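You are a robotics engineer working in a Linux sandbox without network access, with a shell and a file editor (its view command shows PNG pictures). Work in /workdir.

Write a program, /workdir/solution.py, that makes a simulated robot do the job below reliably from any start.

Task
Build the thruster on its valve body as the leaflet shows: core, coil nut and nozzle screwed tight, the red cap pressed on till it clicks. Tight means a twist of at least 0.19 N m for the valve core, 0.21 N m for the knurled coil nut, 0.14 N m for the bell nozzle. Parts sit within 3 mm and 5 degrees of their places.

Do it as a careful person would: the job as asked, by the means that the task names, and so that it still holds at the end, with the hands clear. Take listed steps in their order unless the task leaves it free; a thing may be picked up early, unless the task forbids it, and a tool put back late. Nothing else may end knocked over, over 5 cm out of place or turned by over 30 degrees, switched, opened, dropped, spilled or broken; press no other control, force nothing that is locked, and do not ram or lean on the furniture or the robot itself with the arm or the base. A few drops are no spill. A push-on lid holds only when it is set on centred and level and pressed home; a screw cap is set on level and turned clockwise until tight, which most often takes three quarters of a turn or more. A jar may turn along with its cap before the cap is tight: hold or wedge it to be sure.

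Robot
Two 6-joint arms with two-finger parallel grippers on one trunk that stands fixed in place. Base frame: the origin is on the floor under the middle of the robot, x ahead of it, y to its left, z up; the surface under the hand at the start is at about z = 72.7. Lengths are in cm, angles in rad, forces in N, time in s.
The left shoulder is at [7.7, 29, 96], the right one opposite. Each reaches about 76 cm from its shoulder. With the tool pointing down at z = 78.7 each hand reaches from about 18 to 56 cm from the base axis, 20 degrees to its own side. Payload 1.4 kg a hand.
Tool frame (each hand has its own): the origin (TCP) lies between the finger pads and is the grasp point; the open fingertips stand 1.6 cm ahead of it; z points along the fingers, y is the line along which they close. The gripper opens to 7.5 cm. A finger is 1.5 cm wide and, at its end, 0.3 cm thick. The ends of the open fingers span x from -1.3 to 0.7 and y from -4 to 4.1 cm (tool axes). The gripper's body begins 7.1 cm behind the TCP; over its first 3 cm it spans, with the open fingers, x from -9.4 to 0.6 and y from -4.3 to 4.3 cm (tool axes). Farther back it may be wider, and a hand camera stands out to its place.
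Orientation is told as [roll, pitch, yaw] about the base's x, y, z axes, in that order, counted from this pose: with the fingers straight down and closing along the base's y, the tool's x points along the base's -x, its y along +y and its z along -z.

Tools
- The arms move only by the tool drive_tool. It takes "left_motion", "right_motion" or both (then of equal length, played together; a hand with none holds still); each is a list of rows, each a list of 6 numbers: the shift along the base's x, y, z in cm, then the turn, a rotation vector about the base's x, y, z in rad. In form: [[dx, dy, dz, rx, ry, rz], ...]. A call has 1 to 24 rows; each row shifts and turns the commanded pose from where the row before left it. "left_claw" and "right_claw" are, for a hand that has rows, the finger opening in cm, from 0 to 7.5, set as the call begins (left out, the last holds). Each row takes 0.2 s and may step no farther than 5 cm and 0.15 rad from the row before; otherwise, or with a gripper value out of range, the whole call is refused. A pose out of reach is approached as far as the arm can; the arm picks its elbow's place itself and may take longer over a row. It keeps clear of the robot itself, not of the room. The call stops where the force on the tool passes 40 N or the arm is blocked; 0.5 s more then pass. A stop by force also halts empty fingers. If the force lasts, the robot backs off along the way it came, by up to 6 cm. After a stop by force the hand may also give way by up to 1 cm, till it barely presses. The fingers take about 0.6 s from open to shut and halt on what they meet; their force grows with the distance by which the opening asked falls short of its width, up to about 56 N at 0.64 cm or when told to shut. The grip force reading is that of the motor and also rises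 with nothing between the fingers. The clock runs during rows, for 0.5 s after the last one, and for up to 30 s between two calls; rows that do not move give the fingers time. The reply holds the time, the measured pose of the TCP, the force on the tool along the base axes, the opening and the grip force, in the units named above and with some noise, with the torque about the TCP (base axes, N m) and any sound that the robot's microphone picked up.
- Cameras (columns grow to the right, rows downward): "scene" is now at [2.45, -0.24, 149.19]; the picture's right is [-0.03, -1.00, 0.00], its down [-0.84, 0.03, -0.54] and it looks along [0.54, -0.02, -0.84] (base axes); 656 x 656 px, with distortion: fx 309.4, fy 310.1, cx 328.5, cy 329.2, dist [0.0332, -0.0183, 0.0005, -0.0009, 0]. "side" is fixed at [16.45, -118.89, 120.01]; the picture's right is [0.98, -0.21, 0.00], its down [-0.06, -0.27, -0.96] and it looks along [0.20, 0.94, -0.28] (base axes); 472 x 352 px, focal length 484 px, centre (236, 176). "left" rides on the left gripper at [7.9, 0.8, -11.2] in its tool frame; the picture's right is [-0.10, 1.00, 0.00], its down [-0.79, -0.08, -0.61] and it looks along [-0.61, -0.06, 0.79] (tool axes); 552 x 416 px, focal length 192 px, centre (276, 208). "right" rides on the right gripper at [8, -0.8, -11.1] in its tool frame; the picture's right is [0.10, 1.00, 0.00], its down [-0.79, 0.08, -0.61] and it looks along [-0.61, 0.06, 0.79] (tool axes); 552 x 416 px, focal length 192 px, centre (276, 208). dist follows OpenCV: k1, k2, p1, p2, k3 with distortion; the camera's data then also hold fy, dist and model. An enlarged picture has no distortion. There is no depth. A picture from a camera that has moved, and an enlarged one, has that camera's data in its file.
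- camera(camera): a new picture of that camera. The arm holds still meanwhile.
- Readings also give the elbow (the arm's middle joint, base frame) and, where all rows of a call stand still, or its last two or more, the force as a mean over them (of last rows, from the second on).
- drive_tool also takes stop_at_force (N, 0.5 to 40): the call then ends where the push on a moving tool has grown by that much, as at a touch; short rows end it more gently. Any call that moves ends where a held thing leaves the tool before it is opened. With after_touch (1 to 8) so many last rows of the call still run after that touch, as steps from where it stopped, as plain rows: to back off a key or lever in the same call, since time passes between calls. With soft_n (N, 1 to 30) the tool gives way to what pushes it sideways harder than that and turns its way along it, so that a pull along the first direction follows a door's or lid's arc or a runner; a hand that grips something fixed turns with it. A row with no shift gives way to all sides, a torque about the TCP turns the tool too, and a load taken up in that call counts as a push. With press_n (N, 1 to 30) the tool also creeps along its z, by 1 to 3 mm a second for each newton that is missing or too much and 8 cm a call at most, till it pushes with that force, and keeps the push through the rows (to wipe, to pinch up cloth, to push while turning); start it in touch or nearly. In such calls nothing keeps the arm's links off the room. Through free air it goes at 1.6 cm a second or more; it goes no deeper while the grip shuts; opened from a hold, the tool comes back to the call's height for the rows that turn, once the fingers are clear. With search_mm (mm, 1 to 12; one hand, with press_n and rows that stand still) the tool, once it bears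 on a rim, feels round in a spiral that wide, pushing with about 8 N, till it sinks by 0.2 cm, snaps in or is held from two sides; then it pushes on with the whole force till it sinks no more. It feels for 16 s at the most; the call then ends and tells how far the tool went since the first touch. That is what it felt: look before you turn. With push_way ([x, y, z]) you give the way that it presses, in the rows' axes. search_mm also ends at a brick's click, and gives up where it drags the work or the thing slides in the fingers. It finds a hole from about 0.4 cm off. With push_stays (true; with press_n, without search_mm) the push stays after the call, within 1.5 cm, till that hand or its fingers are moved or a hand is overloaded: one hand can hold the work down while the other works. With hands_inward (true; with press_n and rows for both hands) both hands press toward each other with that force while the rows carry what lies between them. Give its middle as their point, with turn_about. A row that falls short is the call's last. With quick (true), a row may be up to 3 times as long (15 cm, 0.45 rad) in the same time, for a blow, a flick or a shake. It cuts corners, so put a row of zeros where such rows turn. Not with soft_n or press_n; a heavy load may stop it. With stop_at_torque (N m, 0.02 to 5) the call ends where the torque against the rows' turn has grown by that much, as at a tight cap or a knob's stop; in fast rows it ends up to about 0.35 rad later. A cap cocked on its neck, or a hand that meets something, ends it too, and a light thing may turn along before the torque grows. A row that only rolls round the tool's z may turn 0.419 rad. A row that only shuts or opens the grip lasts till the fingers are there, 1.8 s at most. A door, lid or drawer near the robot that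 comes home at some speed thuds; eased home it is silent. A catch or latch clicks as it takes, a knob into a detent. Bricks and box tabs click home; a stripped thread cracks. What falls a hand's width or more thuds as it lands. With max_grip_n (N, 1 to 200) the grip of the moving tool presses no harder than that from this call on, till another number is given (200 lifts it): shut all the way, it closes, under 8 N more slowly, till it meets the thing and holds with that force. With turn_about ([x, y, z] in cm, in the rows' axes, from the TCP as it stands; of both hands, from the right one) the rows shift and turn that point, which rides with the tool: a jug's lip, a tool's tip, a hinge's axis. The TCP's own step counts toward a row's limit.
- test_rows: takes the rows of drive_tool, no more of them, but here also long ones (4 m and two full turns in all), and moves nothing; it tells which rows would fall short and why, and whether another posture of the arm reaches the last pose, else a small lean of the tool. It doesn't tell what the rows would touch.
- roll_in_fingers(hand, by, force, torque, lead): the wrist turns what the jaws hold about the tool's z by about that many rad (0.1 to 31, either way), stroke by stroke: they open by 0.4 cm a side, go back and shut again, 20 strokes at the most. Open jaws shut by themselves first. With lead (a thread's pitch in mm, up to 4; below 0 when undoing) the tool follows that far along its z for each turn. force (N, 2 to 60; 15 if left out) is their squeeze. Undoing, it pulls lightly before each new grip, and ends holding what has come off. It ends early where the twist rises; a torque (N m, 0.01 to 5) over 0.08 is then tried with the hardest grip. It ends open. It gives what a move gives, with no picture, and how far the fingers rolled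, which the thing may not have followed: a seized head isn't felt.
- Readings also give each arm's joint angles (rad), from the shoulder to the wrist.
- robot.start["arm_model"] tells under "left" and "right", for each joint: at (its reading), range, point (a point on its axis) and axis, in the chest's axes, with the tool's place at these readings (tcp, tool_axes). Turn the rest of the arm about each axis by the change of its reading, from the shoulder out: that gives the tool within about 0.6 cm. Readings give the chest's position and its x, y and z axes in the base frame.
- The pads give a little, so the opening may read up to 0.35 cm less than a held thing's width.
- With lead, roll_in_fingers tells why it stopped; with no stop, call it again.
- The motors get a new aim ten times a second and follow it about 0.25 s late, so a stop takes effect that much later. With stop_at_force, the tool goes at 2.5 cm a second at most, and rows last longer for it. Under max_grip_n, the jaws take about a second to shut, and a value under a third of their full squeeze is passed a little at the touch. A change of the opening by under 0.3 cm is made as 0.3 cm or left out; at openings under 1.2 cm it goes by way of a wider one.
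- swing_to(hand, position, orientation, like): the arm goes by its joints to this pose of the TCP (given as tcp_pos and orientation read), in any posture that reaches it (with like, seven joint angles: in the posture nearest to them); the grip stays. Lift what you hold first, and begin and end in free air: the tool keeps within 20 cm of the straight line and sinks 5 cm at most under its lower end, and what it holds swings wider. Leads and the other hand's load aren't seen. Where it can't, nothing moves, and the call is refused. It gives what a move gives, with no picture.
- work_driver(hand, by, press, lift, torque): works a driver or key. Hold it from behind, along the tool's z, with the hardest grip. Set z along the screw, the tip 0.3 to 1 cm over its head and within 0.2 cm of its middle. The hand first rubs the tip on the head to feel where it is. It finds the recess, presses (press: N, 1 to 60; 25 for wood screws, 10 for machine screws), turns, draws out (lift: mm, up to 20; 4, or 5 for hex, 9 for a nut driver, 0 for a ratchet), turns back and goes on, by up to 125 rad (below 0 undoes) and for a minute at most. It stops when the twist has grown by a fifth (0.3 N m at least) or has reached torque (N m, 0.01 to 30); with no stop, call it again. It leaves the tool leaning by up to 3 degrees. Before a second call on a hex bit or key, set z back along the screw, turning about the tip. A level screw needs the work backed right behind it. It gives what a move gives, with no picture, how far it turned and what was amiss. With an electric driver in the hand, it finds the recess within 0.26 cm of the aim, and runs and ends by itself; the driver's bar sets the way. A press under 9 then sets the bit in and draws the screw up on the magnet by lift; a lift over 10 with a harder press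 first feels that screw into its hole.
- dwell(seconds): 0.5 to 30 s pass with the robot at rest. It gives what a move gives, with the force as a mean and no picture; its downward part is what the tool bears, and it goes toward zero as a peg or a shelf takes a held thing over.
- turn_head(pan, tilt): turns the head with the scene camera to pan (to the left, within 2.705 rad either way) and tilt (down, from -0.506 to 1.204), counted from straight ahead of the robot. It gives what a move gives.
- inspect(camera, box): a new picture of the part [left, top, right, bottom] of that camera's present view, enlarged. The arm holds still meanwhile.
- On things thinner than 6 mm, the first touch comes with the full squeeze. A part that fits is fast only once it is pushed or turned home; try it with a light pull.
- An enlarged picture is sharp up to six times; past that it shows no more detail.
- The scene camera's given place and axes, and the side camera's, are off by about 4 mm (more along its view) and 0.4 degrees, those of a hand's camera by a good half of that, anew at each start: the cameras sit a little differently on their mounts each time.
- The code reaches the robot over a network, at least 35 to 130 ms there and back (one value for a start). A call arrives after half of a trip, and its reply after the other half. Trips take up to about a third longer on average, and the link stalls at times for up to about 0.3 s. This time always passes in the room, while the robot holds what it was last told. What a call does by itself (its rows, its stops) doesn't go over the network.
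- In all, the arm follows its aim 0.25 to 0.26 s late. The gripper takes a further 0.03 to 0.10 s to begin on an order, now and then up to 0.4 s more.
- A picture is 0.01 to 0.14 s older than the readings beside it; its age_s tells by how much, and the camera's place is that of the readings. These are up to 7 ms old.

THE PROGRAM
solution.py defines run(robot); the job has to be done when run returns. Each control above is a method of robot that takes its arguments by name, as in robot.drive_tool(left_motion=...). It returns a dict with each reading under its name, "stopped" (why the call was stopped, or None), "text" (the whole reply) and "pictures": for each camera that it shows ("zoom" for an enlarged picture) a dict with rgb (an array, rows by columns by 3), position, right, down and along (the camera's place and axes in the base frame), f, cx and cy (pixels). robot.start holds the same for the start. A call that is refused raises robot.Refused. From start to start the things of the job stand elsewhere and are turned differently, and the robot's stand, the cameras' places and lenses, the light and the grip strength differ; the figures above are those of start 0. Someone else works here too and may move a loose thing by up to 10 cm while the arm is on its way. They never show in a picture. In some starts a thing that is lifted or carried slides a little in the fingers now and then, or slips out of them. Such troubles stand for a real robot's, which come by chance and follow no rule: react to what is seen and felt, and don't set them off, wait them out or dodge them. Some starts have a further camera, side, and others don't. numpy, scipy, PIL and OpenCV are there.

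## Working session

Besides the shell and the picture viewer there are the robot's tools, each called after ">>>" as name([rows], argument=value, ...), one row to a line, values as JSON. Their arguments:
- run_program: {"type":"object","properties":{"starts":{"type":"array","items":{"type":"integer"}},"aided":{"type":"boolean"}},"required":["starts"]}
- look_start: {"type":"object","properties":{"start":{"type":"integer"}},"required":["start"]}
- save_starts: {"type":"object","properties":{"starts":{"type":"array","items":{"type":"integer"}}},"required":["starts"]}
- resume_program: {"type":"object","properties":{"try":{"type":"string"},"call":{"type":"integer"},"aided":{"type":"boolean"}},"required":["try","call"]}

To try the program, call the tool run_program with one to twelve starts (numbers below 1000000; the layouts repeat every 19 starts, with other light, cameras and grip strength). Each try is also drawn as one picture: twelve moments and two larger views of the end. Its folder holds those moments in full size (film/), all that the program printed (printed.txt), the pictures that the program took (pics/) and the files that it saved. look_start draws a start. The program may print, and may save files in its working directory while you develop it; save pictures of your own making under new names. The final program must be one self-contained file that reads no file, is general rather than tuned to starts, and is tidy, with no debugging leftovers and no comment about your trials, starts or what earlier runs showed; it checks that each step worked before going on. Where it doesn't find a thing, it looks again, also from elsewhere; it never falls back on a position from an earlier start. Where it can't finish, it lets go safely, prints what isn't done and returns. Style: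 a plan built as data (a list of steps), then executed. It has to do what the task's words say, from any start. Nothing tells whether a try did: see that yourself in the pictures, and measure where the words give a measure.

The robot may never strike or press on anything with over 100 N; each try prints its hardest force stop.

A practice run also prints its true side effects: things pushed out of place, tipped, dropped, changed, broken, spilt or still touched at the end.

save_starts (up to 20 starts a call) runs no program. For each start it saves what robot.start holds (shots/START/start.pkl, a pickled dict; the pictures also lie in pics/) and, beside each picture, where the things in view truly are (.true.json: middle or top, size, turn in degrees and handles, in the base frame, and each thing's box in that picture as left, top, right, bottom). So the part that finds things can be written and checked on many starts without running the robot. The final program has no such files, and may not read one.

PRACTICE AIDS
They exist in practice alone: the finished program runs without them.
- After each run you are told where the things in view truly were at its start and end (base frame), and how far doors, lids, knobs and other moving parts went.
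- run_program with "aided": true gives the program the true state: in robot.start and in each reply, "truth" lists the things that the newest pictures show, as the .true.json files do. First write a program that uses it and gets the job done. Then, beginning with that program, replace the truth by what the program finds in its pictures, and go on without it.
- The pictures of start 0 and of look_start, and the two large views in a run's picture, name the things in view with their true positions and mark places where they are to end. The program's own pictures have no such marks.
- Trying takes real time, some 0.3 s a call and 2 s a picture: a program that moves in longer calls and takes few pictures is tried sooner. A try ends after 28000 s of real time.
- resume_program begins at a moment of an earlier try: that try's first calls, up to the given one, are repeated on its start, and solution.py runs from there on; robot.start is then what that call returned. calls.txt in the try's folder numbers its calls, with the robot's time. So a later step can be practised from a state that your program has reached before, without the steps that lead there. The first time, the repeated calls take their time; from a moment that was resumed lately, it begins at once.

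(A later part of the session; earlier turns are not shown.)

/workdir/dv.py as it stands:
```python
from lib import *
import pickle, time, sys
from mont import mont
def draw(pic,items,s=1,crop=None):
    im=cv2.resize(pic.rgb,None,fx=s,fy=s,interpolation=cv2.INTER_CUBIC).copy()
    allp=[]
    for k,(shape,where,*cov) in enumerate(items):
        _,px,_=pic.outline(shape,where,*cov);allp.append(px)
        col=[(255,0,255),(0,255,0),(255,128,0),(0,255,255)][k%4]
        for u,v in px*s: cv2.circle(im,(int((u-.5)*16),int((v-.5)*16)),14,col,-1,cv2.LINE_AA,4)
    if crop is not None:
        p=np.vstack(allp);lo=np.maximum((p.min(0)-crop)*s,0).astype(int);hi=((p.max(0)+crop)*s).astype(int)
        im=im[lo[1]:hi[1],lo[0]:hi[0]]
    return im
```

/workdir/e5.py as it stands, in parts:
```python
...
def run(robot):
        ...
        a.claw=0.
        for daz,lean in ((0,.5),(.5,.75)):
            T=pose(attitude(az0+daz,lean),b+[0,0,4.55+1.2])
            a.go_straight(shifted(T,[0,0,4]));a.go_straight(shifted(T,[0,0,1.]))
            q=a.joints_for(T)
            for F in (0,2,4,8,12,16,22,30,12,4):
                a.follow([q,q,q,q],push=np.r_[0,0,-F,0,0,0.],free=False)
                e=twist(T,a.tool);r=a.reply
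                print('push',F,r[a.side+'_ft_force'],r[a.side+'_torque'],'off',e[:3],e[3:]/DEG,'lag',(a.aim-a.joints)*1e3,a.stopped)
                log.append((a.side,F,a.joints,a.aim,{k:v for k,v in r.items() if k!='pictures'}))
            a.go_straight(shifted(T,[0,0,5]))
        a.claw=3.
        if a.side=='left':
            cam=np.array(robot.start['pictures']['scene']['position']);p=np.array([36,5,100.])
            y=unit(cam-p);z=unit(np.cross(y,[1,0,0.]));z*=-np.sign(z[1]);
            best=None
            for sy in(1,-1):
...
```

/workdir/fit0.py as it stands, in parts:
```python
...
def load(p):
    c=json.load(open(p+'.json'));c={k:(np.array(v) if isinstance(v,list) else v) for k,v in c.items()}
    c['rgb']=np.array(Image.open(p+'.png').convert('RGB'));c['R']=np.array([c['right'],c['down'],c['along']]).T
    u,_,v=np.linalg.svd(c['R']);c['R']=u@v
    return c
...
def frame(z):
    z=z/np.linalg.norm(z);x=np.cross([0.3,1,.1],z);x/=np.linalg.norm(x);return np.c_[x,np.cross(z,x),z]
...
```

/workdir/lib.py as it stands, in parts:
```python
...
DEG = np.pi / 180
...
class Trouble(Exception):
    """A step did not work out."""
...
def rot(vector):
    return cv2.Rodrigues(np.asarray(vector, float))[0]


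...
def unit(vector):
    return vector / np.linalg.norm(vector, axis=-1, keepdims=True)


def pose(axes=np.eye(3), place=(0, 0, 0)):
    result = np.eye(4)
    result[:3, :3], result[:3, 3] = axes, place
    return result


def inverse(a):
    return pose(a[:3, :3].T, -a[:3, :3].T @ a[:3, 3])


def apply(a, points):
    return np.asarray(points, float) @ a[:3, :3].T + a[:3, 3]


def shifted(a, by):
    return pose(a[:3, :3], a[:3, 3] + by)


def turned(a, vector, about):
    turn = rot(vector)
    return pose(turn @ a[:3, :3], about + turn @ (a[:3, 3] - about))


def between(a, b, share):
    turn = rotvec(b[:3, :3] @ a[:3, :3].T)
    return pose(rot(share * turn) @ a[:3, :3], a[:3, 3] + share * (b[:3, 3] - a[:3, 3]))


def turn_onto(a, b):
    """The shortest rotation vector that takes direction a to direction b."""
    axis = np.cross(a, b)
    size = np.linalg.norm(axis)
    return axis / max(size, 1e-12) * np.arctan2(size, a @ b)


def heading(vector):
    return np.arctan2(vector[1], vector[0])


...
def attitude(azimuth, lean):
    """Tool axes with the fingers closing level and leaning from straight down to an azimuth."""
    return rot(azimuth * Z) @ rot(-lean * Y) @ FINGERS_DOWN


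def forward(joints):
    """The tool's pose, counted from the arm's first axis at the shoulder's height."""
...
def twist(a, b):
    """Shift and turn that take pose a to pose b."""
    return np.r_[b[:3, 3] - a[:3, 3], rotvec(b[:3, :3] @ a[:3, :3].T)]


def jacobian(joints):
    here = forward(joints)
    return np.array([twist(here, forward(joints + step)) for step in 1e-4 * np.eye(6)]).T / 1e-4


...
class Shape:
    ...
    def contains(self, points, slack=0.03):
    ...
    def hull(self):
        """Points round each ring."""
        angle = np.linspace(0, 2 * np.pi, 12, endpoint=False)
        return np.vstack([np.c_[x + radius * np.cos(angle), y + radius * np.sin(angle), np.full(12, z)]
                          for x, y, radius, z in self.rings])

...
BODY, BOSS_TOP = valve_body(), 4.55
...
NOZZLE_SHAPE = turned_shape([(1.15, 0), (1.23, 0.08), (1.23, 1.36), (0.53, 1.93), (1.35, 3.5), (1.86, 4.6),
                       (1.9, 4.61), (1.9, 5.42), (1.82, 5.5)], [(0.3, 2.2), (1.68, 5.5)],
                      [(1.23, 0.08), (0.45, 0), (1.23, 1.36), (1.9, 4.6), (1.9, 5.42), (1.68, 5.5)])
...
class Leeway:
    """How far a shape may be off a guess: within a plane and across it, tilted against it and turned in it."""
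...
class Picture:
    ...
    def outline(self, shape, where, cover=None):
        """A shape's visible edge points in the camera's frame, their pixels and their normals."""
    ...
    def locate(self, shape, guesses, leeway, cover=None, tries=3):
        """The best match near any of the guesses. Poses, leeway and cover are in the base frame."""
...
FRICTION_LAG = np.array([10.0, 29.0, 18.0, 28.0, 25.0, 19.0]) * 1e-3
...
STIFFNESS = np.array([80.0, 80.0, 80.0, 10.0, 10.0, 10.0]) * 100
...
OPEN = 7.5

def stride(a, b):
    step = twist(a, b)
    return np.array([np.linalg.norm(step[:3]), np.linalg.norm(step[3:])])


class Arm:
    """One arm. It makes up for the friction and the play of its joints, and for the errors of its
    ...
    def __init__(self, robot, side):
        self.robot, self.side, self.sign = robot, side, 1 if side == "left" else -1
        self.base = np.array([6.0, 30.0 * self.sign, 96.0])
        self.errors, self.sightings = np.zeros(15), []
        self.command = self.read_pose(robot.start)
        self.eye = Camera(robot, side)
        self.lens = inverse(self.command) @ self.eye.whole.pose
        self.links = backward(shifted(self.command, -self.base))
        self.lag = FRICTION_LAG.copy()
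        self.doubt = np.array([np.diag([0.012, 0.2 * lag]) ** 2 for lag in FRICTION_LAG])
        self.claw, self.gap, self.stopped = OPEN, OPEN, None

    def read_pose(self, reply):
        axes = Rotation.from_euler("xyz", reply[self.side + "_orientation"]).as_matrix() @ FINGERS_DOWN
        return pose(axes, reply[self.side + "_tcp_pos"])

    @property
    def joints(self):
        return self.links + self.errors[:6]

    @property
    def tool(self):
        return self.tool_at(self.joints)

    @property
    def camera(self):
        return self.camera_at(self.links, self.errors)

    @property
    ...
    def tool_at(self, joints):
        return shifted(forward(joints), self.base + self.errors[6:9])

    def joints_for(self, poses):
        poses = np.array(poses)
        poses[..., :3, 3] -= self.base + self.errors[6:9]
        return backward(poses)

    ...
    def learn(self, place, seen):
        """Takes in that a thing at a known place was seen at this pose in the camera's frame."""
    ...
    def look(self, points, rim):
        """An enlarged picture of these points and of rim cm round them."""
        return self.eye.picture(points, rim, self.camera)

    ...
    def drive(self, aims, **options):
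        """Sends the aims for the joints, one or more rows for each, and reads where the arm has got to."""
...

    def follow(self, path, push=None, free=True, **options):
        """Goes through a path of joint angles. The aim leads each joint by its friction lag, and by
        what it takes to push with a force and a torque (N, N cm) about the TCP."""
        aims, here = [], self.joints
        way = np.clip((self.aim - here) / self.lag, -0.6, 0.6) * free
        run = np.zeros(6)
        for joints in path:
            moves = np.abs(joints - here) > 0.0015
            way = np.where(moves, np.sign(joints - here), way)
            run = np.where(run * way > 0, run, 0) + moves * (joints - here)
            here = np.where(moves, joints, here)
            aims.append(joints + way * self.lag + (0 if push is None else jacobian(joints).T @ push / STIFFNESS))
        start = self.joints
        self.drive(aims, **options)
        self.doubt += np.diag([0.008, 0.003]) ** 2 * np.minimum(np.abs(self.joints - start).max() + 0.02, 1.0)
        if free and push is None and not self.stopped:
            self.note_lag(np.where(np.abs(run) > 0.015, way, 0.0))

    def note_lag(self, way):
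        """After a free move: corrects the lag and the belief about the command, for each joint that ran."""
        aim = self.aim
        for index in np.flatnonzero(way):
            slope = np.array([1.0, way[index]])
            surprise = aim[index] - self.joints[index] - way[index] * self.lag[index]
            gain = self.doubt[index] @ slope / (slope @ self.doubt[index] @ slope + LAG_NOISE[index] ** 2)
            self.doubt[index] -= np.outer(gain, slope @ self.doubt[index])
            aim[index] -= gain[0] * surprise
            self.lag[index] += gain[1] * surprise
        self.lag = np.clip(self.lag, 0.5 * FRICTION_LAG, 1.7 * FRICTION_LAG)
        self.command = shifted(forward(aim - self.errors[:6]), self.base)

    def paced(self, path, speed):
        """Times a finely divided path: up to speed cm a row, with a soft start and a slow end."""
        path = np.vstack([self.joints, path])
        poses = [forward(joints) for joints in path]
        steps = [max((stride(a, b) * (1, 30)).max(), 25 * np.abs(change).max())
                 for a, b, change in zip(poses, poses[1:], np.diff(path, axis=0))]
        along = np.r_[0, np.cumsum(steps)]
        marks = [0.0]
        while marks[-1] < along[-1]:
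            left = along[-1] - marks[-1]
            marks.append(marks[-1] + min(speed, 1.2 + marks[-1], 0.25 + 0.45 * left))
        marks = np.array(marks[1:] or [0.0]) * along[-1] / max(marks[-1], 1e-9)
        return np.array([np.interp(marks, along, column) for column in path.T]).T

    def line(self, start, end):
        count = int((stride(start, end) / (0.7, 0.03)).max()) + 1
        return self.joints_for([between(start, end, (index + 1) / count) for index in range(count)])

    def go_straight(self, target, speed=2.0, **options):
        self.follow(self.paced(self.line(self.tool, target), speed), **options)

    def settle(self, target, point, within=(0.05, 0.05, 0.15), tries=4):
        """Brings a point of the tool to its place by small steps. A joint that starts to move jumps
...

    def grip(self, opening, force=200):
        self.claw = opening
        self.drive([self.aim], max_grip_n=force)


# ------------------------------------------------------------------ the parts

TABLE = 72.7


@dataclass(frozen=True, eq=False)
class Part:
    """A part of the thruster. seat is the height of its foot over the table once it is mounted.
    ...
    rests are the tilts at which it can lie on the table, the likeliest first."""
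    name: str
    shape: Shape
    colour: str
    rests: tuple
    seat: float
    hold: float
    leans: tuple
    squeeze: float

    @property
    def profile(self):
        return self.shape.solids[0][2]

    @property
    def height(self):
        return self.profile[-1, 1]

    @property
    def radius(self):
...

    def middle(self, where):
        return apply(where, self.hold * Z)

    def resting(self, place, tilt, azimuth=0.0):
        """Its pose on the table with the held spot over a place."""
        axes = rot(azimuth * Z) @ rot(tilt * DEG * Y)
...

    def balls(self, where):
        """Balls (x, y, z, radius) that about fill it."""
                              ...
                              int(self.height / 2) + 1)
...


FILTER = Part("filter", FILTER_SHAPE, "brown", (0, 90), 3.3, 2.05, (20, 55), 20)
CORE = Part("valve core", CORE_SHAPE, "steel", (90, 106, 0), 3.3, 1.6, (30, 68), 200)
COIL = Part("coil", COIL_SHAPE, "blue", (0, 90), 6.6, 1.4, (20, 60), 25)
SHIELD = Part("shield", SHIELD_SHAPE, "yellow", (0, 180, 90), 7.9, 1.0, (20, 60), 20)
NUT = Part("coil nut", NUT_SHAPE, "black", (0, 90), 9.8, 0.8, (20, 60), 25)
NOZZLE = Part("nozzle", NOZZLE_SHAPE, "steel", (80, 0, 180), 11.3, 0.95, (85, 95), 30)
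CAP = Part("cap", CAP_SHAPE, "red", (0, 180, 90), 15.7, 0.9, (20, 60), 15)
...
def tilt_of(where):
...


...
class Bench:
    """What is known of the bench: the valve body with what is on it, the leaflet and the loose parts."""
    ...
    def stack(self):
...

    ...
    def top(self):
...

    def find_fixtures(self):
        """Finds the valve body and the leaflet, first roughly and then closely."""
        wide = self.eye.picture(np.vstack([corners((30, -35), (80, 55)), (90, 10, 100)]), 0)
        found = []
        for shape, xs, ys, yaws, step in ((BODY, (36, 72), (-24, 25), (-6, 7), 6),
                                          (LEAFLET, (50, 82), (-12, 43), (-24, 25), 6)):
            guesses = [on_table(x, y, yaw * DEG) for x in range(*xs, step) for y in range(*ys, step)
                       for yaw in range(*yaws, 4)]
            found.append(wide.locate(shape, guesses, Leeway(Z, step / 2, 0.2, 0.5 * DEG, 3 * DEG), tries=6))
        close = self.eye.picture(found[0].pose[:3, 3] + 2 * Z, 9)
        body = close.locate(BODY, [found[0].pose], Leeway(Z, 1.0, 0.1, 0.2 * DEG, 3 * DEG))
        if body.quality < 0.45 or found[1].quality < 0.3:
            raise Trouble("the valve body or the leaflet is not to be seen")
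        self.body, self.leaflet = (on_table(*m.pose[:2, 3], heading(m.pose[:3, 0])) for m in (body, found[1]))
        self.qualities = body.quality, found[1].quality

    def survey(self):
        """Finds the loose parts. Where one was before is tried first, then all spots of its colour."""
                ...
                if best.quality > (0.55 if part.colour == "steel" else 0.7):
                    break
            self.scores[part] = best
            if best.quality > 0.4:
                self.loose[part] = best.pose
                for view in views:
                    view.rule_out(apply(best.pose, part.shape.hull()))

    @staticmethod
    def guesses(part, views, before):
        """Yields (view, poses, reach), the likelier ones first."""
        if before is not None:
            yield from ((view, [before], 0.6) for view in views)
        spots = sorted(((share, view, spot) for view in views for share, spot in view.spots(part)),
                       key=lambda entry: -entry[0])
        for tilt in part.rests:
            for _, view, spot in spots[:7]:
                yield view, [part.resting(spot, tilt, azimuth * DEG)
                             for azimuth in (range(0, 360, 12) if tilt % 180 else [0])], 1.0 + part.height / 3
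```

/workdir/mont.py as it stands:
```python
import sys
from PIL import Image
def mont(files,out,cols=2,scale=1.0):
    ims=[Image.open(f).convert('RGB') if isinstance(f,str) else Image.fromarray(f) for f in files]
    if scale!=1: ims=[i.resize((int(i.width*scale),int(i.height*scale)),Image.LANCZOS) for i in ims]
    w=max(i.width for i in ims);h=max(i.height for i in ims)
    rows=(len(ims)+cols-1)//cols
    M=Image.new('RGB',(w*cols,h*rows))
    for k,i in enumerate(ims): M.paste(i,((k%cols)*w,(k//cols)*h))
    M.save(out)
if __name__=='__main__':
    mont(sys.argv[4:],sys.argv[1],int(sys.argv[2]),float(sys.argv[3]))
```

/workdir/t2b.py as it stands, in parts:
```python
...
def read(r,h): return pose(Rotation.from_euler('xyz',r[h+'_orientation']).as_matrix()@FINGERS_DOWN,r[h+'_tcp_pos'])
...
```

```bash
cd /workdir; export OMP_NUM_THREADS=1 OPENBLAS_NUM_THREADS=1
python - <<'E'
s=open('src/p3_arm.py').read()
old=s[s.index("    def follow("):s.index("    def note_lag")]
new='''    def follow(self, path, push=None, **options):
        """Goes through a path of joint angles. The aim leads each joint by its friction lag. In touch
        with something, it also leads by what it takes to push with a force and a torque (N, N cm)."""
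        free, start = push is None, self.joints
        here = start if free else self.goal
        way = np.clip((self.aim - start) / self.lag, -0.6, 0.6) if free else self.way
        aims, run = [], np.zeros(6)
        for joints in path:
            moves = np.abs(joints - here) > 0.0015
            way = np.where(moves, np.sign(joints - here), way)
            run = np.where(run * way > 0, run, 0) + moves * (joints - here)
            here = np.where(moves, joints, here)
            aims.append(joints + way * self.lag + (0 if free else jacobian(joints).T @ push / STIFFNESS))
        self.drive(aims, **options)
        self.goal, self.way = (self.joints, 0 * way) if self.stopped else (path[-1], way)
        self.doubt += np.diag([0.008, 0.003]) ** 2 * np.minimum(np.abs(self.joints - start).max() + 0.02, 1.0)
        if free and not self.stopped:
            self.note_lag(np.where(np.abs(run) > 0.015, way, 0.0))

'''
s=s.replace(old,new)
s=s.replace('''            gain = self.doubt[index] @ slope''','''            self.doubt[index, 0, 0] += 4 * max(abs(surprise) - 0.015, 0.0) ** 2
            gain = self.doubt[index] @ slope''')
s=s.replace('''        self.lag = FRICTION_LAG.copy()
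''','''        self.goal, self.way, self.lag = self.links, np.zeros(6), FRICTION_LAG.copy()
''')
old=s[s.index("    def paced("):s.index("        poses = [forward(joints) for joints in path]")]
new='''    @staticmethod
    def paced(path, speed):
        """Times a finely divided path: up to speed cm a row, with a soft start and a slow end."""
'''
s=s.replace(old,new)
s=s.replace('''        return np.array([np.interp(marks, along, column) for column in path.T]).T''','''        return np.array([np.interp(marks, along, column) for column in np.transpose(path)]).T''')
s=s.replace('''between(start, end, (index + 1) / count) for index in range(count)])''','''between(start, end, index / count) for index in range(count + 1)])''')
s=s.replace('''    def grip(self, opening, force=200):
        self.claw = opening
        self.drive([self.aim], max_grip_n=force)

''','''    def grip(self, opening, force=200):
        self.claw = opening
        self.drive([self.aim], max_grip_n=force)

    def fingers_hide(self, points):
        """Which of the points lie within a finger."""
        x, y, z = np.moveaxis(apply(inverse(self.tool), points), -1, 0)
        depth = np.abs(y) - self.gap / 2
        return (z < 1.7) & (x < 0.7) & (x > z - 2.4) & (depth > 0.02) & (depth < finger_thickness(z) + 0.1)

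''')
s=s.replace('''def stride(a, b):''','''def finger_thickness(z):
    return np.clip(0.78 - 0.3 * z, 0.3, 2.3)


def stride(a, b):''')
open('src/p3_arm.py','w').write(s)

s=open('src/p4_bench.py').read()
s=s.replace('''        body = close.locate(BODY, [found[0].pose], Leeway(Z, 1.0, 0.1, 0.2 * DEG, 3 * DEG))''','''        body = close.locate(BODY, [found[0].pose @ pose(rot(yaw * DEG * Z)) for yaw in range(-3, 4)],
                            Leeway(Z, 1.0, 0.1, 0.2 * DEG, 3 * DEG))''')
s=s.replace('''NOZZLE = Part("nozzle", NOZZLE_SHAPE, "steel", (80, 0, 180), 11.3, 0.95, (85, 95), 30)''','''NOZZLE = Part("nozzle", NOZZLE_SHAPE, "steel", (80, 0, 180), 11.3, 5.0, (30, 60), 40)''')
open('src/p4_bench.py','w').write(s)
E
cat > src/p5_planner.py <<'E'

# ------------------------------------------------------------------ reach and clearance

GRASP_POINT = np.array([0.2, 0.0, 1.3])
FINGER_POINTS = np.array([(0.6, -5), (0.6, -3), (0.6, -1.5), (0.6, 0), (0.6, 1.6), (-0.7, 1.6), (-1.5, 0.8), (-2.3, 0),
                          (-3.2, -1), (-4, -2), (-5.1, -3), (-6.2, -4), (-9.7, -5.2), (-1, -1), (-2.5, -3.2)])
HAND_BALLS = np.array([(x, y, -8.6, 2.7) for x in (-7.4, -4.4, -1.4) for y in (-2.6, 2.6)]
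                      + [(-4.4, 0, -12.5, 4.0), (-4.4, 0, -17, 4.6), (4, 0, -11.3, 1.9), (8.2, 0, -11.6, 2.9)])
LEANS, AZIMUTHS = np.arange(-40, 71, 5), np.arange(0, 360, 10)
ATTITUDES = np.array([[attitude(azimuth * DEG, lean * DEG) for azimuth in AZIMUTHS] for lean in LEANS])
HOVER = 5.0
RESTING_PLACES = [np.array([x, y]) for x in (32, 39, 46) for y in (-27, -18, -9, 0, 9, 18, 27)]


def hand_balls(opening):
    """Balls (x, y, z, radius) that stand for the hand, with some room to spare away from the fingertips."""
    x, z = FINGER_POINTS.T
    spare = 0.07 * np.hypot(x - GRASP_POINT[0], z - GRASP_POINT[2])
    return np.vstack([np.c_[x, side * (opening / 2 + face * finger_thickness(z)), z, spare]
                      for side in (-1, 1) for face in (0, 1)] + [HAND_BALLS])


def hand_at(point, axes):
    """Tool poses with these axes that hold a point."""
    poses = np.tile(np.eye(4), axes.shape[:-2] + (1, 1))
    poses[..., :3, :3], poses[..., :3, 3] = axes, point - axes @ GRASP_POINT
    return poses


class Space:
    """The room that the things on the bench leave to an arm."""

    def __init__(self, bench, arm, without=None):
        self.arm, self.bench = arm, bench
        body = bench.body[:3, 3]
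        self.boxes = np.array([(body - (4.5, 6, 0), body + (4.5, 6, 1.3)),
                               ((-20, -60, 60), (16.5, 60, 92)),
                               ((36, bench.left_edge + 7, 0), (150, 200, 105)),
                               ((25, -200, 0), (150, -55, TABLE + 10))])
        self.stack = np.array([(body - (2.3, 2.3, 0), body + (4.4, 2.3, 3.3)),
                               (body - (2.2, 2.2, 0), body + (2.2, 2.2, bench.top))])
        self.balls = np.vstack([part.balls(where) for part, where in bench.loose.items() if part is not without]
                               + [(6, -30 * arm.sign, 96, 12), (20, -48 * arm.sign, 108, 16)])

    def clearance(self, poses, balls, at_stack=False):
        """For each tool pose, the least distance from the balls to anything but the table, and to the table."""
        points = balls[:, :3] @ np.swapaxes(poses[..., :3, :3], -1, -2) + poses[..., None, :3, 3]
        x, y, z = np.moveaxis(apply(inverse(self.bench.leaflet), points), -1, 0)
        gaps = np.maximum(np.maximum(0.5 * z - 0.866 * x - 0.3, np.abs(y) - 21.3), z - 27)
        for low, high in self.boxes if at_stack else np.vstack([self.boxes, self.stack]):
            gaps = np.minimum(gaps, np.linalg.norm(points - np.clip(points, low, high), axis=-1))
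        for ball in self.balls:
            gaps = np.minimum(gaps, np.linalg.norm(points - ball[:3], axis=-1) - ball[3])
        return (np.minimum(gaps, points[..., 2] - TABLE + 0.6) - balls[:, 3]).min(-1)

    def cost(self, poses, opening, lifts=(0, HOVER), at_stack=False):
        """How awkward each tool pose is, also when lifted; infinite where it cannot be taken."""
        poses = np.array([poses + pose(np.zeros((3, 3)), lift * Z) - pose(np.zeros((3, 3))) for lift in lifts])
        room = self.arm.room(self.arm.joints_for(poses)).min(0)
        clear = np.zeros_like(room)
        clear[room > 0.09] = self.clearance(poses[:, room > 0.09], hand_balls(opening), at_stack).min(0)
        return np.where(clear > 0.15, (0.25 / np.maximum(room, 0.09)) ** 2 + (0.9 / np.maximum(clear, 0.15)) ** 2, np.inf)

    def route(self, target, balls):
        """A path of joint angles to a tool pose: the most direct one that keeps well clear of everything."""
        arm, best, least = self.arm, None, np.inf
        start = arm.tool
        for rise, climb, back in itertools.product((0, 3, 7, 12, 18), (0, 3, 7, 12, 18), (0, 7)):
            detour = 0.02 * (1.3 * rise + climb + back)
            if detour > least:
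                continue
            vias = shifted(start, (-back, 0, rise)), shifted(target, (-back, 0, climb))
            leave, arrive = arm.line(start, vias[0]), arm.line(vias[1], target)
            path = np.vstack([leave, np.linspace(leave[-1], arrive[0], 40), arrive])
            clear = self.clearance(np.array([arm.tool_at(joints) for joints in path]), balls)
            travelled = np.r_[0, np.cumsum(np.abs(np.diff(path, axis=0)).max(1))]
            wanted = np.minimum(3.0, np.minimum(clear[0] + 6 * travelled, clear[-1] + 6 * (travelled[-1] - travelled)))
            room = arm.room(path)
            cost = detour + (wanted - clear).max() + 30 * max(min(room[0], room[-1], 0.08) - room.min(), 0.0)
            if cost < least:
                best, least = path, cost
        return best


# ------------------------------------------------------------------ choosing grasps

@dataclass
class Grasp:
    """A way to take a part off the table. If it can't be mounted so, it is first laid down elsewhere:
    lay is then the pose that it gets there."""
    cost: float
    arm: Arm = None
    axes: np.ndarray = None
    lay: np.ndarray = None


def mounting_costs(space, part):
    """The cost of each lean and azimuth of the hand that brings a part onto the stack."""
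    poses = hand_at(apply(space.bench.body, (part.seat + part.hold) * Z), ATTITUDES)
    costs = space.cost(poses, part.width + 1.6, (0, space.bench.top - part.seat + 2.5), at_stack=True)
    if part.threaded:
        costs = np.max([np.roll(costs, steps, 1) for steps in range(6)], axis=0)
    fit = (LEANS >= part.leans[0]) & (LEANS <= part.leans[1])
    return costs + np.where(fit, ((LEANS - 40) / 20) ** 2, np.inf)[:, None]


def holds(space, part, where):
    """Yields (cost, lean against the part's axis, tool axes) for the ways to hold a part that rests on the table."""
    tilt = int(round(tilt_of(where) / DEG / 5)) * 5
    if tilt % 180:
        axes, tilts = rot(heading(where[:3, 2]) * Z) @ ATTITUDES[:, ::len(AZIMUTHS) // 2], (tilt, -tilt)
    else:
        axes, tilts = ATTITUDES, [tilt] * len(AZIMUTHS)
    costs = space.cost(hand_at(part.middle(where), axes), part.opening)
    for row, column in np.argwhere(np.isfinite(costs)):
        yield costs[row, column], LEANS[row] + tilts[column], axes[row, column]


def choose_grasp(bench, arms, part):
    spaces = [Space(bench, arm, part) for arm in arms]
    mounting = {space: dict(zip(LEANS, mounting_costs(space, part).min(1))) for space in spaces}

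    def direct(where):
        return min([Grasp(np.inf)] + [Grasp(cost + mounting[space].get(lean, np.inf), space.arm, axes)
                                      for space in spaces for cost, lean, axes in holds(space, part, where)],
                   key=lambda grasp: grasp.cost)

    where = bench.loose[part]
    best = direct(where)
    if best.cost < 12:
        return best
    picks = {}
    for space in spaces:
        for cost, lean, axes in holds(space, part, where):
            if cost < picks.get((space, lean), (np.inf,))[0]:
                picks[space, lean] = cost, axes
    rests = [(0, 0)] + [(tilt, azimuth * DEG) for tilt in part.rests[:1] if tilt for azimuth in range(0, 360, 30)]
    for place, (tilt, azimuth) in itertools.product(RESTING_PLACES, rests):
        lay = part.resting(place, tilt, azimuth)
        if spaces[0].clearance(shifted(np.eye(4), 4 * Z), part.balls(lay) - (0, 0, 4, 0) + (0, 0, 0, 0)) < -9:
            continue
        onward = direct(lay).cost + 6
        for space in spaces if onward < best.cost else ():
            for cost, lean, _ in holds(space, part, lay):
                picking, axes = picks.get((space, lean), (np.inf, None))
                if picking + cost + onward < best.cost:
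                    best = Grasp(picking + cost + onward, space.arm, axes, lay)
    if best.arm is None:
        raise Trouble("neither hand can get at the " + part.name)
    return best
E
python - <<'E'
s=open('/workdir/src/p4_bench.py').read()
s=s.replace('''    squeeze: float

''','''    squeeze: float
    threaded: bool = False

''')
s=s.replace('''    def middle(self, where):''','''    @property
    def opening(self):
        return min(2 * self.radius + 1.8, OPEN)

    def middle(self, where):''')
s=s.replace("(30, 68), 200)","(30, 68), 200, True)").replace("0.8, (20, 60), 25)","0.8, (20, 60), 25, True)").replace("(30, 60), 40)","(30, 60), 40, True)")
open('/workdir/src/p4_bench.py','w').write(s)
s=open('/workdir/src/p5_planner.py').read()
s=s.replace('''    def clearance(self, poses, balls, at_stack=False):
        """For each tool pose, the least distance from the balls to anything but the table, and to the table."""
        points = balls[:, :3] @ np.swapaxes(poses[..., :3, :3], -1, -2) + poses[..., None, :3, 3]
        x, y, z''','''    def distance(self, points, at_stack=False):
        """How far each point is from the nearest thing on or beside the table."""
        x, y, z''')
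s=s.replace('''        return (np.minimum(gaps, points[..., 2] - TABLE + 0.6) - balls[:, 3]).min(-1)
''','''        return gaps

    def clearance(self, poses, balls, at_stack=False):
        """For each tool pose, the least distance from the tool's balls to anything. The table may be nearer."""
        points = balls[:, :3] @ np.swapaxes(poses[..., :3, :3], -1, -2) + poses[..., None, :3, 3]
        return (np.minimum(self.distance(points, at_stack), points[..., 2] - TABLE + 0.6) - balls[:, 3]).min(-1)
''')
s=s.replace('''        if spaces[0].clearance(shifted(np.eye(4), 4 * Z), part.balls(lay) - (0, 0, 4, 0) + (0, 0, 0, 0)) < -9:
''','''        if spaces[0].distance(part.balls(lay)[:, :3]).min() < part.radius + 2.5:
''')
s=s.replace('''        poses = np.array([poses + pose(np.zeros((3, 3)), lift * Z) - pose(np.zeros((3, 3))) for lift in lifts])''','''        poses = np.array([pose(place=lift * Z) @ poses for lift in lifts])''')
open('/workdir/src/p5_planner.py','w').write(s)
E
cat src/p* > lib.py
cat > t9.py <<'E'
from dv import *
import glob,json
np.set_printoptions(suppress=True,precision=2,linewidth=200)
start=pickle.load(open(sorted(glob.glob('shots/*/start.pkl'))[0],'rb'))
class R0: start=start
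ORDER=[FILTER,CORE,COIL,SHIELD,NUT,NOZZLE,CAP]
for f in sorted(glob.glob('runs/*/survey.pkl')):
    if len(sys.argv)>1 and not any(f'start{a}/' in f for a in sys.argv[1:]): continue
    scene,shots,truth=pickle.load(open(f,'rb'));it=iter(shots)
    class R:
        start={'pictures':{'scene':scene}}
        def inspect(s,**k): return {'pictures':{'zoom':next(it)}}
    b=Bench(R());b.find_fixtures();b.survey()
    arms=[Arm(R0,h) for h in('left','right')]
    s=f[9:16]+f' {b.body[:2,3].round()}'
    t=time.time()
    for p in ORDER:
        try:
            for k in range(2):
                g=choose_grasp(b,arms,p)
                s+=f' |{p.name[-4:]} {g.arm.side[0]} {g.cost:.1f} {np.degrees(np.arctan2(-g.axes[2,0],-g.axes[2,2])):.0f}'
                if g.lay is None:break
                s+=f' via {g.lay[:2,3].round()} t{tilt_of(g.lay)/DEG:.0f}';b.loose[p]=g.lay
        except Trouble as e: s+=f' |{p.name} FAIL'
        b.loose.pop(p,None);b.mounted[p]=p.seat
    print(s,f'{time.time()-t:.1f}s')
E
python t9.py
```

```text
start19 [57. -6.] |lter r 0.4 40 |core r 7.6 30 via [31.  8.] t90 |core l 1.2 -35 |coil l 0.9 45 |ield r 0.9 40 | nut r 1.2 40 |zzle r 6.8 40 via [39. -9.] t0 |zzle r 0.3 45 |cap l 2.0 45 3.9s
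start20 [51. -6.] |lter r 0.4 40 |core r 1.2 -35 |coil l 0.6 40 |ield r 0.9 40 | nut r 1.2 40 |zzle l 2.9 -35 |cap r 1.1 40 0.3s
start21 [48.  4.] |lter l 0.3 40 |core r 7.6 -5 via [ 32. -25.] t90 |core r 1.1 -35 |coil l 0.6 40 |ield l 0.9 40 | nut l 1.2 40 |zzle l 7.1 -5 via [34. 22.] t80 |zzle l 0.6 -35 |cap l 1.1 40 3.0s
start22 [58.  9.] |lter l 0.4 40 |core r 3.1 -30 |coil l 0.6 40 |ield l 1.5 45 | nut l 1.2 40 |zzle r 6.7 45 via [ 32. -18.] t0 |zzle l 0.3 45 |cap l 1.1 40 1.8s
start23 [57.  9.] |lter l 0.4 40 |core l 1.4 -35 |coil l 0.6 40 |ield l 1.2 45 | nut r 3.7 50 |zzle l 7.7 -0 via [30.  5.] t80 |zzle l 0.7 -35 |cap l 1.2 40 2.1s
start24 [52.  4.] |lter r 0.4 40 |core r 1.2 -35 |coil l 0.5 40 |ield r 1.0 40 | nut l 1.2 40 |zzle r 6.6 45 via [32. -9.] t0 |zzle l 0.2 40 |cap l 1.2 40 1.9s
start25 [47. -6.] |lter r 0.5 40 |core r 7.8 -15 via [ 32. -25.] t90 |core r 1.2 -35 |coil r 0.5 40 |ield l 0.9 40 | nut r 1.2 40 |zzle l 0.7 -35 |cap l 1.2 40 1.4s
start26 [52.  4.] |lter l 0.4 40 |core l 4.3 -25 |coil l 0.7 40 |ield l 0.8 40 | nut r 1.3 45 |zzle r 6.6 45 via [32. -9.] t0 |zzle l 0.2 40 |cap l 1.1 40 1.9s
start27 [52.  8.] |lter l 0.4 40 |core r 7.9 20 via [ 32. -29.] t90 |core r 1.2 -35 |coil l 0.5 40 |ield l 0.9 40 | nut r 1.6 45 |zzle l 6.7 45 via [39. 18.] t0 |zzle l 0.2 40 |cap l 1.1 40 3.4s
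start28 [56.  9.] |lter l 0.4 40 |core r 7.6 45 via [33. 19.] t90 |core l 1.1 -35 |coil l 0.8 40 |ield l 0.9 40 | nut l 1.3 45 |zzle l 7.1 -0 via [30.  5.] t80 |zzle l 0.6 -35 |cap l 1.1 40 3.8s
```

```bash
cd /workdir; export OMP_NUM_THREADS=1 OPENBLAS_NUM_THREADS=1
python - <<'E'
s=open('/workdir/src/p5_planner.py').read()
s=s.replace('''    rests = [(0, 0)] + [(tilt, azimuth * DEG) for tilt in part.rests[:1] if tilt for azimuth in range(0, 360, 30)]
    for place, (tilt, azimuth) in itertools.product(RESTING_PLACES, rests):
        lay = part.resting(place, tilt, azimuth)
''','''    for place, azimuth in itertools.product(RESTING_PLACES, range(0, 360, 30) if part.rests[0] else [0]):
        lay = part.resting(place, part.rests[0], azimuth * DEG)
''')
open('/workdir/src/p5_planner.py','w').write(s)
E
cat > src/p6_work.py <<'E'


# ------------------------------------------------------------------ the work

BODY_VIEWS = ((0.0, 0.15, 24), (-0.6, 0.55, 21), (0.6, 0.6, 21), (0.0, 0.75, 19), (-0.3, 0.3, 23), (0.3, 0.3, 23))
NO_PUSH = np.zeros(6)


def pushing_down(force):
    return np.r_[-force * Z, 0, 0, 0]


def upright_like(axis, place):
    """A part's pose with this axis, rolled so that its y is level."""
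    return pose(rot(heading(axis) * Z) @ rot(np.arccos(np.clip(axis[2], -1, 1)) * Y), place)


class Worker:
    """Moves the parts with the two arms. While a part is in a hand, held is its pose in the tool's frame."""

    def __init__(self, robot):
        self.robot, self.bench = robot, Bench(robot)
        self.arms = [Arm(robot, side) for side in ("left", "right")]
        self.arm, self.part, self.held = self.arms[0], None, None

    # -------------------------------------------------------------- getting about

    def travel(self, target, speed=4.0):
        arm = self.arm
        balls = hand_balls(max(arm.gap, arm.claw))
        if self.held is not None:
            balls = np.vstack([balls, self.part.balls(self.held)])
        path = Space(self.bench, arm).route(target, balls)
        arm.follow(arm.paced(path, speed))
        note('travel', twist(arm.tool, target)[:3], arm.stopped)
        if arm.stopped:
            raise Trouble("the arm was stopped on its way: " + str(arm.stopped))

    @staticmethod
    def parking(arm):
        return pose(attitude(0.9 * arm.sign, 0.2), (22, 50 * arm.sign, 100))

    def park(self):
        if np.linalg.norm(self.arm.tool[:3, 3] - self.parking(self.arm)[:3, 3]) > 4:
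            self.travel(self.parking(self.arm), 4.6)

    def get_ready(self):
        """Clears the head's view and finds the valve body."""
        for arm in self.arms:
            arm.follow(arm.paced(np.linspace(arm.joints, arm.joints_for(self.parking(arm)), 20), 4.6))
        self.bench.find_fixtures()

    def calibrate(self):
        """Looks at the valve body from several sides to learn where the hand truly is."""
        arm, bench = self.arm, self.bench
        middle = apply(bench.body, 2 * Z)
        for aside, lean, distance in BODY_VIEWS:
            if len(arm.sightings) >= 3:
                return
            axes = attitude(heading(middle - arm.base) + aside * arm.sign, lean)
            view = pose(axes, middle - axes @ (arm.lens[:3, 3] + distance * unit(arm.lens[:3, 2] + (0.12, 0, 0.1))))
            view = shifted(view, max(TABLE + bench.top + 5 - view[2, 3], 0) * Z)
            if np.isinf(Space(bench, arm).cost(view[None], OPEN, (0,))[0]):
                continue
            self.travel(view)
            doubt = 1.0 if not arm.sightings else 0.3
            guesses = [turned(bench.body, arm.camera[:3, :3] @ np.array(turn) * 4 * doubt * DEG, middle)
                       for turn in itertools.product((-1, 0, 1), (-1, 0, 1), (-2, -1, 0, 1, 2))]
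            picture = arm.look(middle, 8 + 3 * doubt)
            leeway = Leeway(arm.camera[:3, 2], 1 + 2.5 * doubt, 1.5 * doubt, 4 * doubt * DEG, 4 * doubt * DEG)
            match = picture.locate(bench.stack, guesses, leeway, arm.fingers_hide, tries=6)
            match = picture.locate(bench.stack, [match.pose], replace(leeway, sideways=0.3), arm.fingers_hide)
            note('calib', arm.side, match.quality, twist(bench.body, match.pose))
            if match.quality > 0.64:
                arm.learn(bench.body, inverse(arm.camera) @ match.pose)
        if len(arm.sightings) < 2:
            raise Trouble("the %s hand's camera does not make out the valve body" % arm.side)

    # -------------------------------------------------------------- fetching

    def fetch(self, part):
        """Ends with the part in a hand that can mount it."""
        self.part = part
        for _ in range(4):
            self.park()
            self.bench.survey()
            if part not in self.bench.loose:
                raise Trouble("the %s is not to be seen" % part.name)
            grasp = choose_grasp(self.bench, self.arms, part)
            note('grasp', part.name, grasp.arm.side, grasp.cost, grasp.lay is not None)
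            self.arm = grasp.arm
            self.calibrate()
            self.pick_up(grasp.axes)
            if grasp.lay is None:
                return
            self.lay_down(grasp.lay)
        raise Trouble("no good hold on the " + part.name)

    def pick_up(self, axes):
        arm, part = self.arm, self.part
        surveyed = self.bench.loose[part]
        arm.claw = part.opening
        self.travel(shifted(hand_at(part.middle(surveyed), axes), HOVER * Z))
        picture = arm.look(apply(surveyed, part.shape.hull()), 2.5)
        turns = range(-10, 11, 5) if tilt_of(surveyed) > 0.3 else [0]
        match = picture.locate(part.shape, [turned(surveyed, turn * DEG * Z, part.middle(surveyed)) for turn in turns],
                               Leeway(Z, 1.5, 0.3, 1.5 * DEG, 5 * DEG), arm.fingers_hide)
        note('hover', match.quality, match.pose[:3, 3] - surveyed[:3, 3], show=(picture, part.shape, match.pose))
        if match.quality < 0.38:
            raise Trouble("the %s is no longer where it was" % part.name)
        where = match.pose
        if len(turns) > 1:
            axes = rot((heading(where[:3, 2]) - heading(surveyed[:3, 2])) * Z) @ axes
        target = hand_at(part.middle(where), axes)
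        above = shifted(target, 0.6 * HOVER * Z)
        arm.follow(arm.paced(np.vstack([arm.line(arm.tool, above), arm.line(above, target)]), 1.5))
        arm.settle(target, GRASP_POINT, (0.1, 0.1, 0.08), 2)
        note('at part', twist(arm.tool, target)[:3])
        arm.grip(0.0, part.squeeze)
        self.held = inverse(arm.tool) @ where
        self.held[1, 3] -= part.middle(self.held)[1]
        del self.bench.loose[part]
        arm.go_straight(shifted(arm.tool, 3.5 * Z))
        note('gap', arm.gap, part.width, arm.reply[arm.side + '_grasp_force'])
        self.check_hold()

    def check_hold(self, picture=None):
        """Measures how the part sits in the fingers."""
        arm, part = self.arm, self.part
        if arm.gap < part.width - 0.7:
            self.held = None
            raise Trouble("the %s is not in the hand" % part.name)
        where = arm.tool @ self.held
        picture = picture or arm.look(apply(where, part.shape.hull()), 1.0)
        across = arm.tool[:3, 1]
        guesses = [turned(where, turn * DEG * across, part.middle(where)) for turn in range(-18, 19, 6)]
        match = picture.locate(part.shape, guesses, Leeway(across, 0.8, 0.15, 1.5 * DEG, 6 * DEG), arm.fingers_hide)
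        note('hold', match.quality, part.middle(inverse(arm.tool) @ match.pose), turn_onto(self.held[:3, 2], (inverse(arm.tool) @ match.pose)[:3, 2]) / DEG,
             show=(picture, part.shape, match.pose))
        self.held = inverse(arm.tool) @ match.pose

    def tool_for(self, where, azimuth):
        """The tool's pose that puts the held part at a pose, turned about its own axis by an azimuth."""
        facing = heading(self.held[:3, :3].T @ -X) if abs(self.held[0, 2]) < 0.5 else heading(self.held[2, :2])
        return where @ pose(rot((azimuth - facing) * Z)) @ inverse(self.held)

    def lay_down(self, where):
        arm, part = self.arm, self.part
        poses = np.array([self.tool_for(where, azimuth * DEG) for azimuth in (AZIMUTHS if tilt_of(where) < 0.1 else (0, 180))])
        costs = Space(self.bench, arm).cost(poses, part.opening)
        target = poses[costs.argmin()]
        self.travel(shifted(target, 3.5 * Z))
        arm.go_straight(shifted(target, -0.1 * Z), 1.2, push=NO_PUSH)
        self.let_go(HOVER)
        self.bench.loose[part] = where

    def let_go(self, lift):
        arm = self.arm
        arm.grip(self.part.opening)
        self.held = None
        arm.go_straight(shifted(arm.tool, lift * Z))

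    # -------------------------------------------------------------- mounting

    def workable(self, poses, lifts=(0,)):
        return Space(self.bench, self.arm).cost(np.array(poses), self.part.width + 1.6, lifts, at_stack=True)

    def offer(self):
        """Brings the held part in line with the stack, just over its top. Returns the stack's pose as seen."""
        arm, part, bench = self.arm, self.part, self.bench
        entry = bench.top + 0.5
        costs = self.workable([self.tool_for(shifted(bench.body, part.seat * Z), azimuth * DEG) for azimuth in AZIMUTHS],
                              (0, entry + 2 - part.seat))
        if part.threaded:
            costs = np.mean([np.roll(np.minimum(costs, 40), steps) for steps in range(9)], axis=0) + costs
        azimuth = AZIMUTHS[costs.argmin()] * DEG
        note('offer', azimuth / DEG, costs.min())
        self.travel(self.tool_for(shifted(bench.body, (entry + 1.8) * Z), azimuth))
        stack = bench.body
        for height in (entry + 0.7, entry, entry):
            picture = arm.look([apply(stack, Z), apply(stack, (entry + part.height + 1) * Z)], 4.0)
            self.check_hold(picture)
            where = arm.tool @ self.held
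            inside = lambda points: arm.fingers_hide(points) | part.shape.contains(apply(inverse(where), points))
            match = picture.locate(bench.stack, [stack], Leeway(Z, 0.6, 0.3, 0.7 * DEG, 0.7 * DEG), inside)
            stack = match.pose
            off = apply(inverse(stack), where[:3, 3])
            note('stack', match.quality, twist(bench.body, stack) / (1, 1, 1, DEG, DEG, DEG), 'off', off, turn_onto(where[:3, 2], stack[:3, 2]) / DEG, show=(picture, bench.stack, stack))
            target = self.tool_for(stack @ pose(place=height * Z), azimuth)
            if height < off[2] - 0.3:
                arm.go_straight(target, 1.0)
            arm.settle(target, self.held[:3, 3])
        note('settled', apply(inverse(stack), (arm.tool @ self.held)[:3, 3]))
        return stack, azimuth

    def foot(self, stack):
        return apply(inverse(stack) @ self.arm.tool, self.held[:3, 3])

    def lower(self, stack, azimuth, height, force=0.0):
        arm = self.arm
        target = self.tool_for(stack @ pose(place=height * Z), azimuth)
        arm.follow(arm.paced(arm.line(arm.tool_at(arm.goal), target), 0.5), pushing_down(force))
        note('lower', height, force, self.foot(stack), arm.reply[arm.side + '_ft_force'], arm.stopped)
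E
cat > devtools.py <<'E'
import pickle
np.set_printoptions(suppress=True,precision=2,linewidth=220)
DEV={'n':0,'robot':None}
def note(*a,show=None):
    out=[]
    for v in a:
        if isinstance(v,(float,np.floating)): out.append('%.2f'%v)
        elif isinstance(v,(np.ndarray,list)): out.append('['+' '.join('%.2f'%x for x in np.ravel(v))+']')
        elif v is not None: out.append(str(v))
    r=DEV['robot']
    tag=''
    if show:
        pic,shape,where=show;DEV['n']+=1;tag=' <%02d>'%DEV['n']
        im=pic.rgb.copy();_,px,_=pic.outline(shape,inverse(pic.pose)@where)
        for u,v in px: cv2.circle(im,(int((u-.5)*16),int((v-.5)*16)),10,(255,0,255),-1,cv2.LINE_AA,4)
        cv2.imwrite('s%02d.jpg'%DEV['n'],im[...,::-1],[1,92])
        pickle.dump(dict(what=a[0],pic=r.pics,pose=pic.pose,where=where,tools=[(x.side,x.tool,x.gap) for x in DEV.get('arms',[])],ctx=DEV['ctx']() if 'ctx' in DEV else None),open('s%02d.pkl'%DEV['n'],'wb'))
    print('%d@%.0f'%(r.calls,r.time),' '.join(out)+tag)
class Spy:
    def __init__(s,robot): s.r=robot;s.start=robot.start;s.Refused=robot.Refused;s.calls=0;s.time=0;s.truth={};s.pics=0;s.keep(robot.start);DEV['robot']=s
    def keep(s,r):
        s.time=r.get('time_s',s.time)
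        for t in r.get('truth') or []: s.truth[t['name']]=t
    def __getattr__(s,n):
        f=getattr(s.r,n)
        def g(**k):
            r=f(**k);s.calls+=1;s.keep(r)
            if r.get('pictures'): s.pics=s.calls
            t=r.get('text','')
            for line in t.split('\n'):
                if any(w in line.lower() for w in('sound','click','thud','crack','heard','microphone')): print('   SOUND',line[:150])
            return r
        return g
TN={'filter':'sintered gas filter','valve core':'valve core','coil':'solenoid coil','shield':'coil shield','coil nut':'knurled coil nut','nozzle':'bell nozzle','cap':'nozzle dust cap'}
def tru(part):
    t=DEV['robot'].truth.get(TN[part.name]);return '' if t is None else '%s y%s t%s'%(t['centre'],t['yaw'],t['tilt'])
E
cat > e8.py <<'E'
def run(robot):
    robot=Spy(robot);w=Worker(robot);DEV['arms']=w.arms;w.get_ready()
    w.fetch(FILTER);st,az=w.offer()
    for h in (4.2,3.6,3.2): w.lower(st,az,h)
    w.let_go(4);w.bench.mounted[FILTER]=3.3;w.arm.look(apply(st,4*Z),4);note(tru(FILTER))
    w.fetch(CORE);st,az=w.offer();a=w.arm
    for h,f in ((4.6,0),(4.0,0),(3.4,2)):
        w.lower(st,az,h,f);a.look(apply(st,6*Z),5);note(tru(CORE))
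    ax=st[:3,3]
    for k in range(3):
        T0=a.tool_at(a.goal)
        for j in range(3):
            T=a.tool_at(a.goal)
            a.follow(a.paced(a.joints_for([turned(T,-s*Z,ax) for s in np.linspace(0,25*DEG,10)]),2.5),pushing_down(4))
            a.look(apply(st,6*Z),5)
            note('turn',twist(a.tool,a.tool_at(a.goal))/(1,1,1,DEG,DEG,DEG),a.reply[a.side+'_torque'],a.stopped,tru(CORE))
        a.grip(5.8)
        T=a.tool_at(a.goal)
        a.follow(a.paced(a.joints_for([turned(T,s*Z,ax) for s in np.linspace(0,75*DEG,20)]),4))
        a.grip(0,25)
E
cat > mk.sh <<'E'
#!/bin/sh
cd /workdir; cat src/p* > lib.py; cat lib.py devtools.py $1 > solution.py; python -c "import ast;ast.parse(open('solution.py').read())"
E
chmod +x mk.sh; ./mk.sh e8.py
```

```text
(no output)
```

>>> run_program(starts=[1], aided=true)

```text
start 1: the program ran to its end; ended at 132 s after 89 calls; force stops 0; side effects: th core is still touched; picture: runs/012_start1/film.png
truly, at the start (base frame, cm): sintered gas filter middle [29.2, -4.6, 74.0], turned 83.0 degrees; solenoid coil middle [54.0, 12.5, 74.1], turned 57.0 degrees; coil shield middle [57.9, -22.1, 73.6], turned 166.0 degrees; valve core middle [41.1, -17.0, 74.8], turned 112.0 degrees; knurled coil nut middle [50.2, -31.3, 73.4], turned -69.0 degrees; bell nozzle middle [52.6, 31.4, 74.3], turned 123.0 degrees; nozzle dust cap middle [42.7, 11.3, 73.5], turned -147.0 degrees
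truly, at the end (base frame, cm): sintered gas filter middle [52.0, -6.0, 77.4], turned 2.0 degrees; solenoid coil middle [54.0, 12.5, 74.1], turned 57.0 degrees; coil shield middle [57.9, -22.1, 73.6], turned 166.0 degrees; valve core middle [52.0, -6.0, 81.0], turned 13.0 degrees; knurled coil nut middle [50.2, -31.3, 73.4], turned -69.0 degrees; bell nozzle middle [52.6, 31.4, 74.3], turned 123.0 degrees; nozzle dust cap middle [42.7, 11.3, 73.5], turned -147.0 degrees; leaflet middle [71.5, 14.9, 86.0], turned -99.0 degrees
] [0.57 -0.00 0.00] <04>
25@44 hold 0.75 [0.25 -0.05 1.31] [-0.07 -0.14 0.06] <05>
25@44 stack 0.72 [0.10 -0.04 0.04 -0.22 -0.35 -0.02] off [-0.01 -0.02 5.77] [-0.33 0.10 -0.00] <06>
27@45 hold 0.73 [0.24 -0.05 1.32] [-0.13 0.06 0.11] <07>
27@45 stack 0.66 [-0.00 0.02 0.02 0.03 -0.20 -0.11] off [0.07 -0.10 5.01] [0.27 0.04 0.00] <08>
28@46 settled [0.04 0.04 5.03]
29@47 lower 4.20 0.00 [0.09 0.02 4.15] [0.50 0.20 0.80]
30@48 lower 3.60 0.00 [0.05 0.01 3.57] [0.20 0.00 1.20]
31@49 lower 3.20 0.00 [0.10 0.03 3.31] [-1.20 -0.60 3.80]
34@52 [52.0, -6.0, 77.4] y2.0 t0
35@57 travel [-0.36 0.17 -0.98]
37@57 grasp valve core right 1.28 False
39@66 travel [-0.92 -0.41 -0.45]
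40@66 hover 0.58 [-0.38 -0.06 -0.33] <09>
41@68 at part [-0.02 0.04 0.02]
43@71 gap 4.14 4.36 52.40
44@71 hold 0.63 [0.28 -0.05 1.15] [0.16 0.67 -0.23] <10>
44@71 offer 60.00 0.33
45@77 travel [0.63 1.12 0.94]
46@77 hold 0.40 [0.52 -0.06 1.13] [-0.06 -2.96 0.09] <11>
46@77 stack 0.60 [-0.11 -0.22 0.01 -0.31 -0.28 -0.39] off [-0.63 -1.06 7.04] [-1.83 -1.66 0.00] <12>
49@80 hold 0.51 [0.24 -0.05 1.25] [0.14 1.93 -0.18] <13>
49@80 stack 0.59 [-0.14 -0.23 0.09 -0.42 -0.26 -0.55] off [0.12 0.10 7.13] [2.30 -0.31 0.01] <14>
54@84 hold 0.48 [0.33 -0.04 1.12] [-0.05 1.82 0.08] <15>
54@84 stack 0.56 [-0.04 -0.10 0.19 -0.12 -0.52 -0.50] off [-0.22 -0.32 6.21] [2.28 -1.39 0.02] <16>
56@87 settled [-0.04 -0.02 6.52]
57@88 lower 4.60 0 [0.12 0.01 4.56] [0.50 -0.30 0.60]
58@88 [51.9, -6.3, 82.0] y-120.0 t2
59@90 lower 4.00 0 [0.13 0.01 4.18] [0.20 0.30 0.80]
60@90 [51.9, -6.3, 81.6] y-120.0 t2
61@91 lower 3.40 2 [0.09 0.08 3.67] [-0.40 1.30 1.70]
62@91 [51.9, -6.3, 81.2] y-120.0 t4
64@93 turn [-0.09 -0.05 -0.23 0.50 0.39 -0.79] [-0.07 0.06 0.06] [51.8, -6.1, 81.2] y-144.0 t3
66@96 turn [-0.12 -0.09 -0.18 0.89 0.23 -0.55] [0.14 0.08 0.07] [52.0, -6.0, 81.1] y-170.0 t0
68@98 turn [-0.05 -0.02 -0.14 0.80 -0.49 0.33] [0.58 -0.23 0.07] [52.0, -6.0, 81.1] y164.0 t0
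73@107 turn [-0.35 -0.29 -0.69 -0.49 1.29 -0.35] [0.01 0.03 0.09] [52.0, -6.0, 81.1] y139.0 t0
75@109 turn [-0.38 -0.15 -0.61 0.14 0.93 0.22] [0.15 0.06 0.07] [52.0, -6.0, 81.1] y113.0 t0
77@112 turn [-0.31 0.05 -0.56 1.34 0.60 0.46] [0.19 0.00 0.09] [52.0, -6.0, 81.1] y88.0 t0
82@121 turn [-0.08 -0.09 -0.04 -0.28 0.29 -0.03] [0.05 0.28 0.08] [52.0, -6.0, 81.1] y64.0 t0
84@123 turn [-0.03 -0.10 0.02 -0.26 -0.07 -0.05] [0.25 -0.02 0.10] [52.0, -6.0, 81.0] y39.0 t0
86@125 turn [0.00 -0.03 0.07 0.31 -0.29 0.21] [0.36 0.00 0.07] [52.0, -6.0, 81.0] y14.0 t0
```

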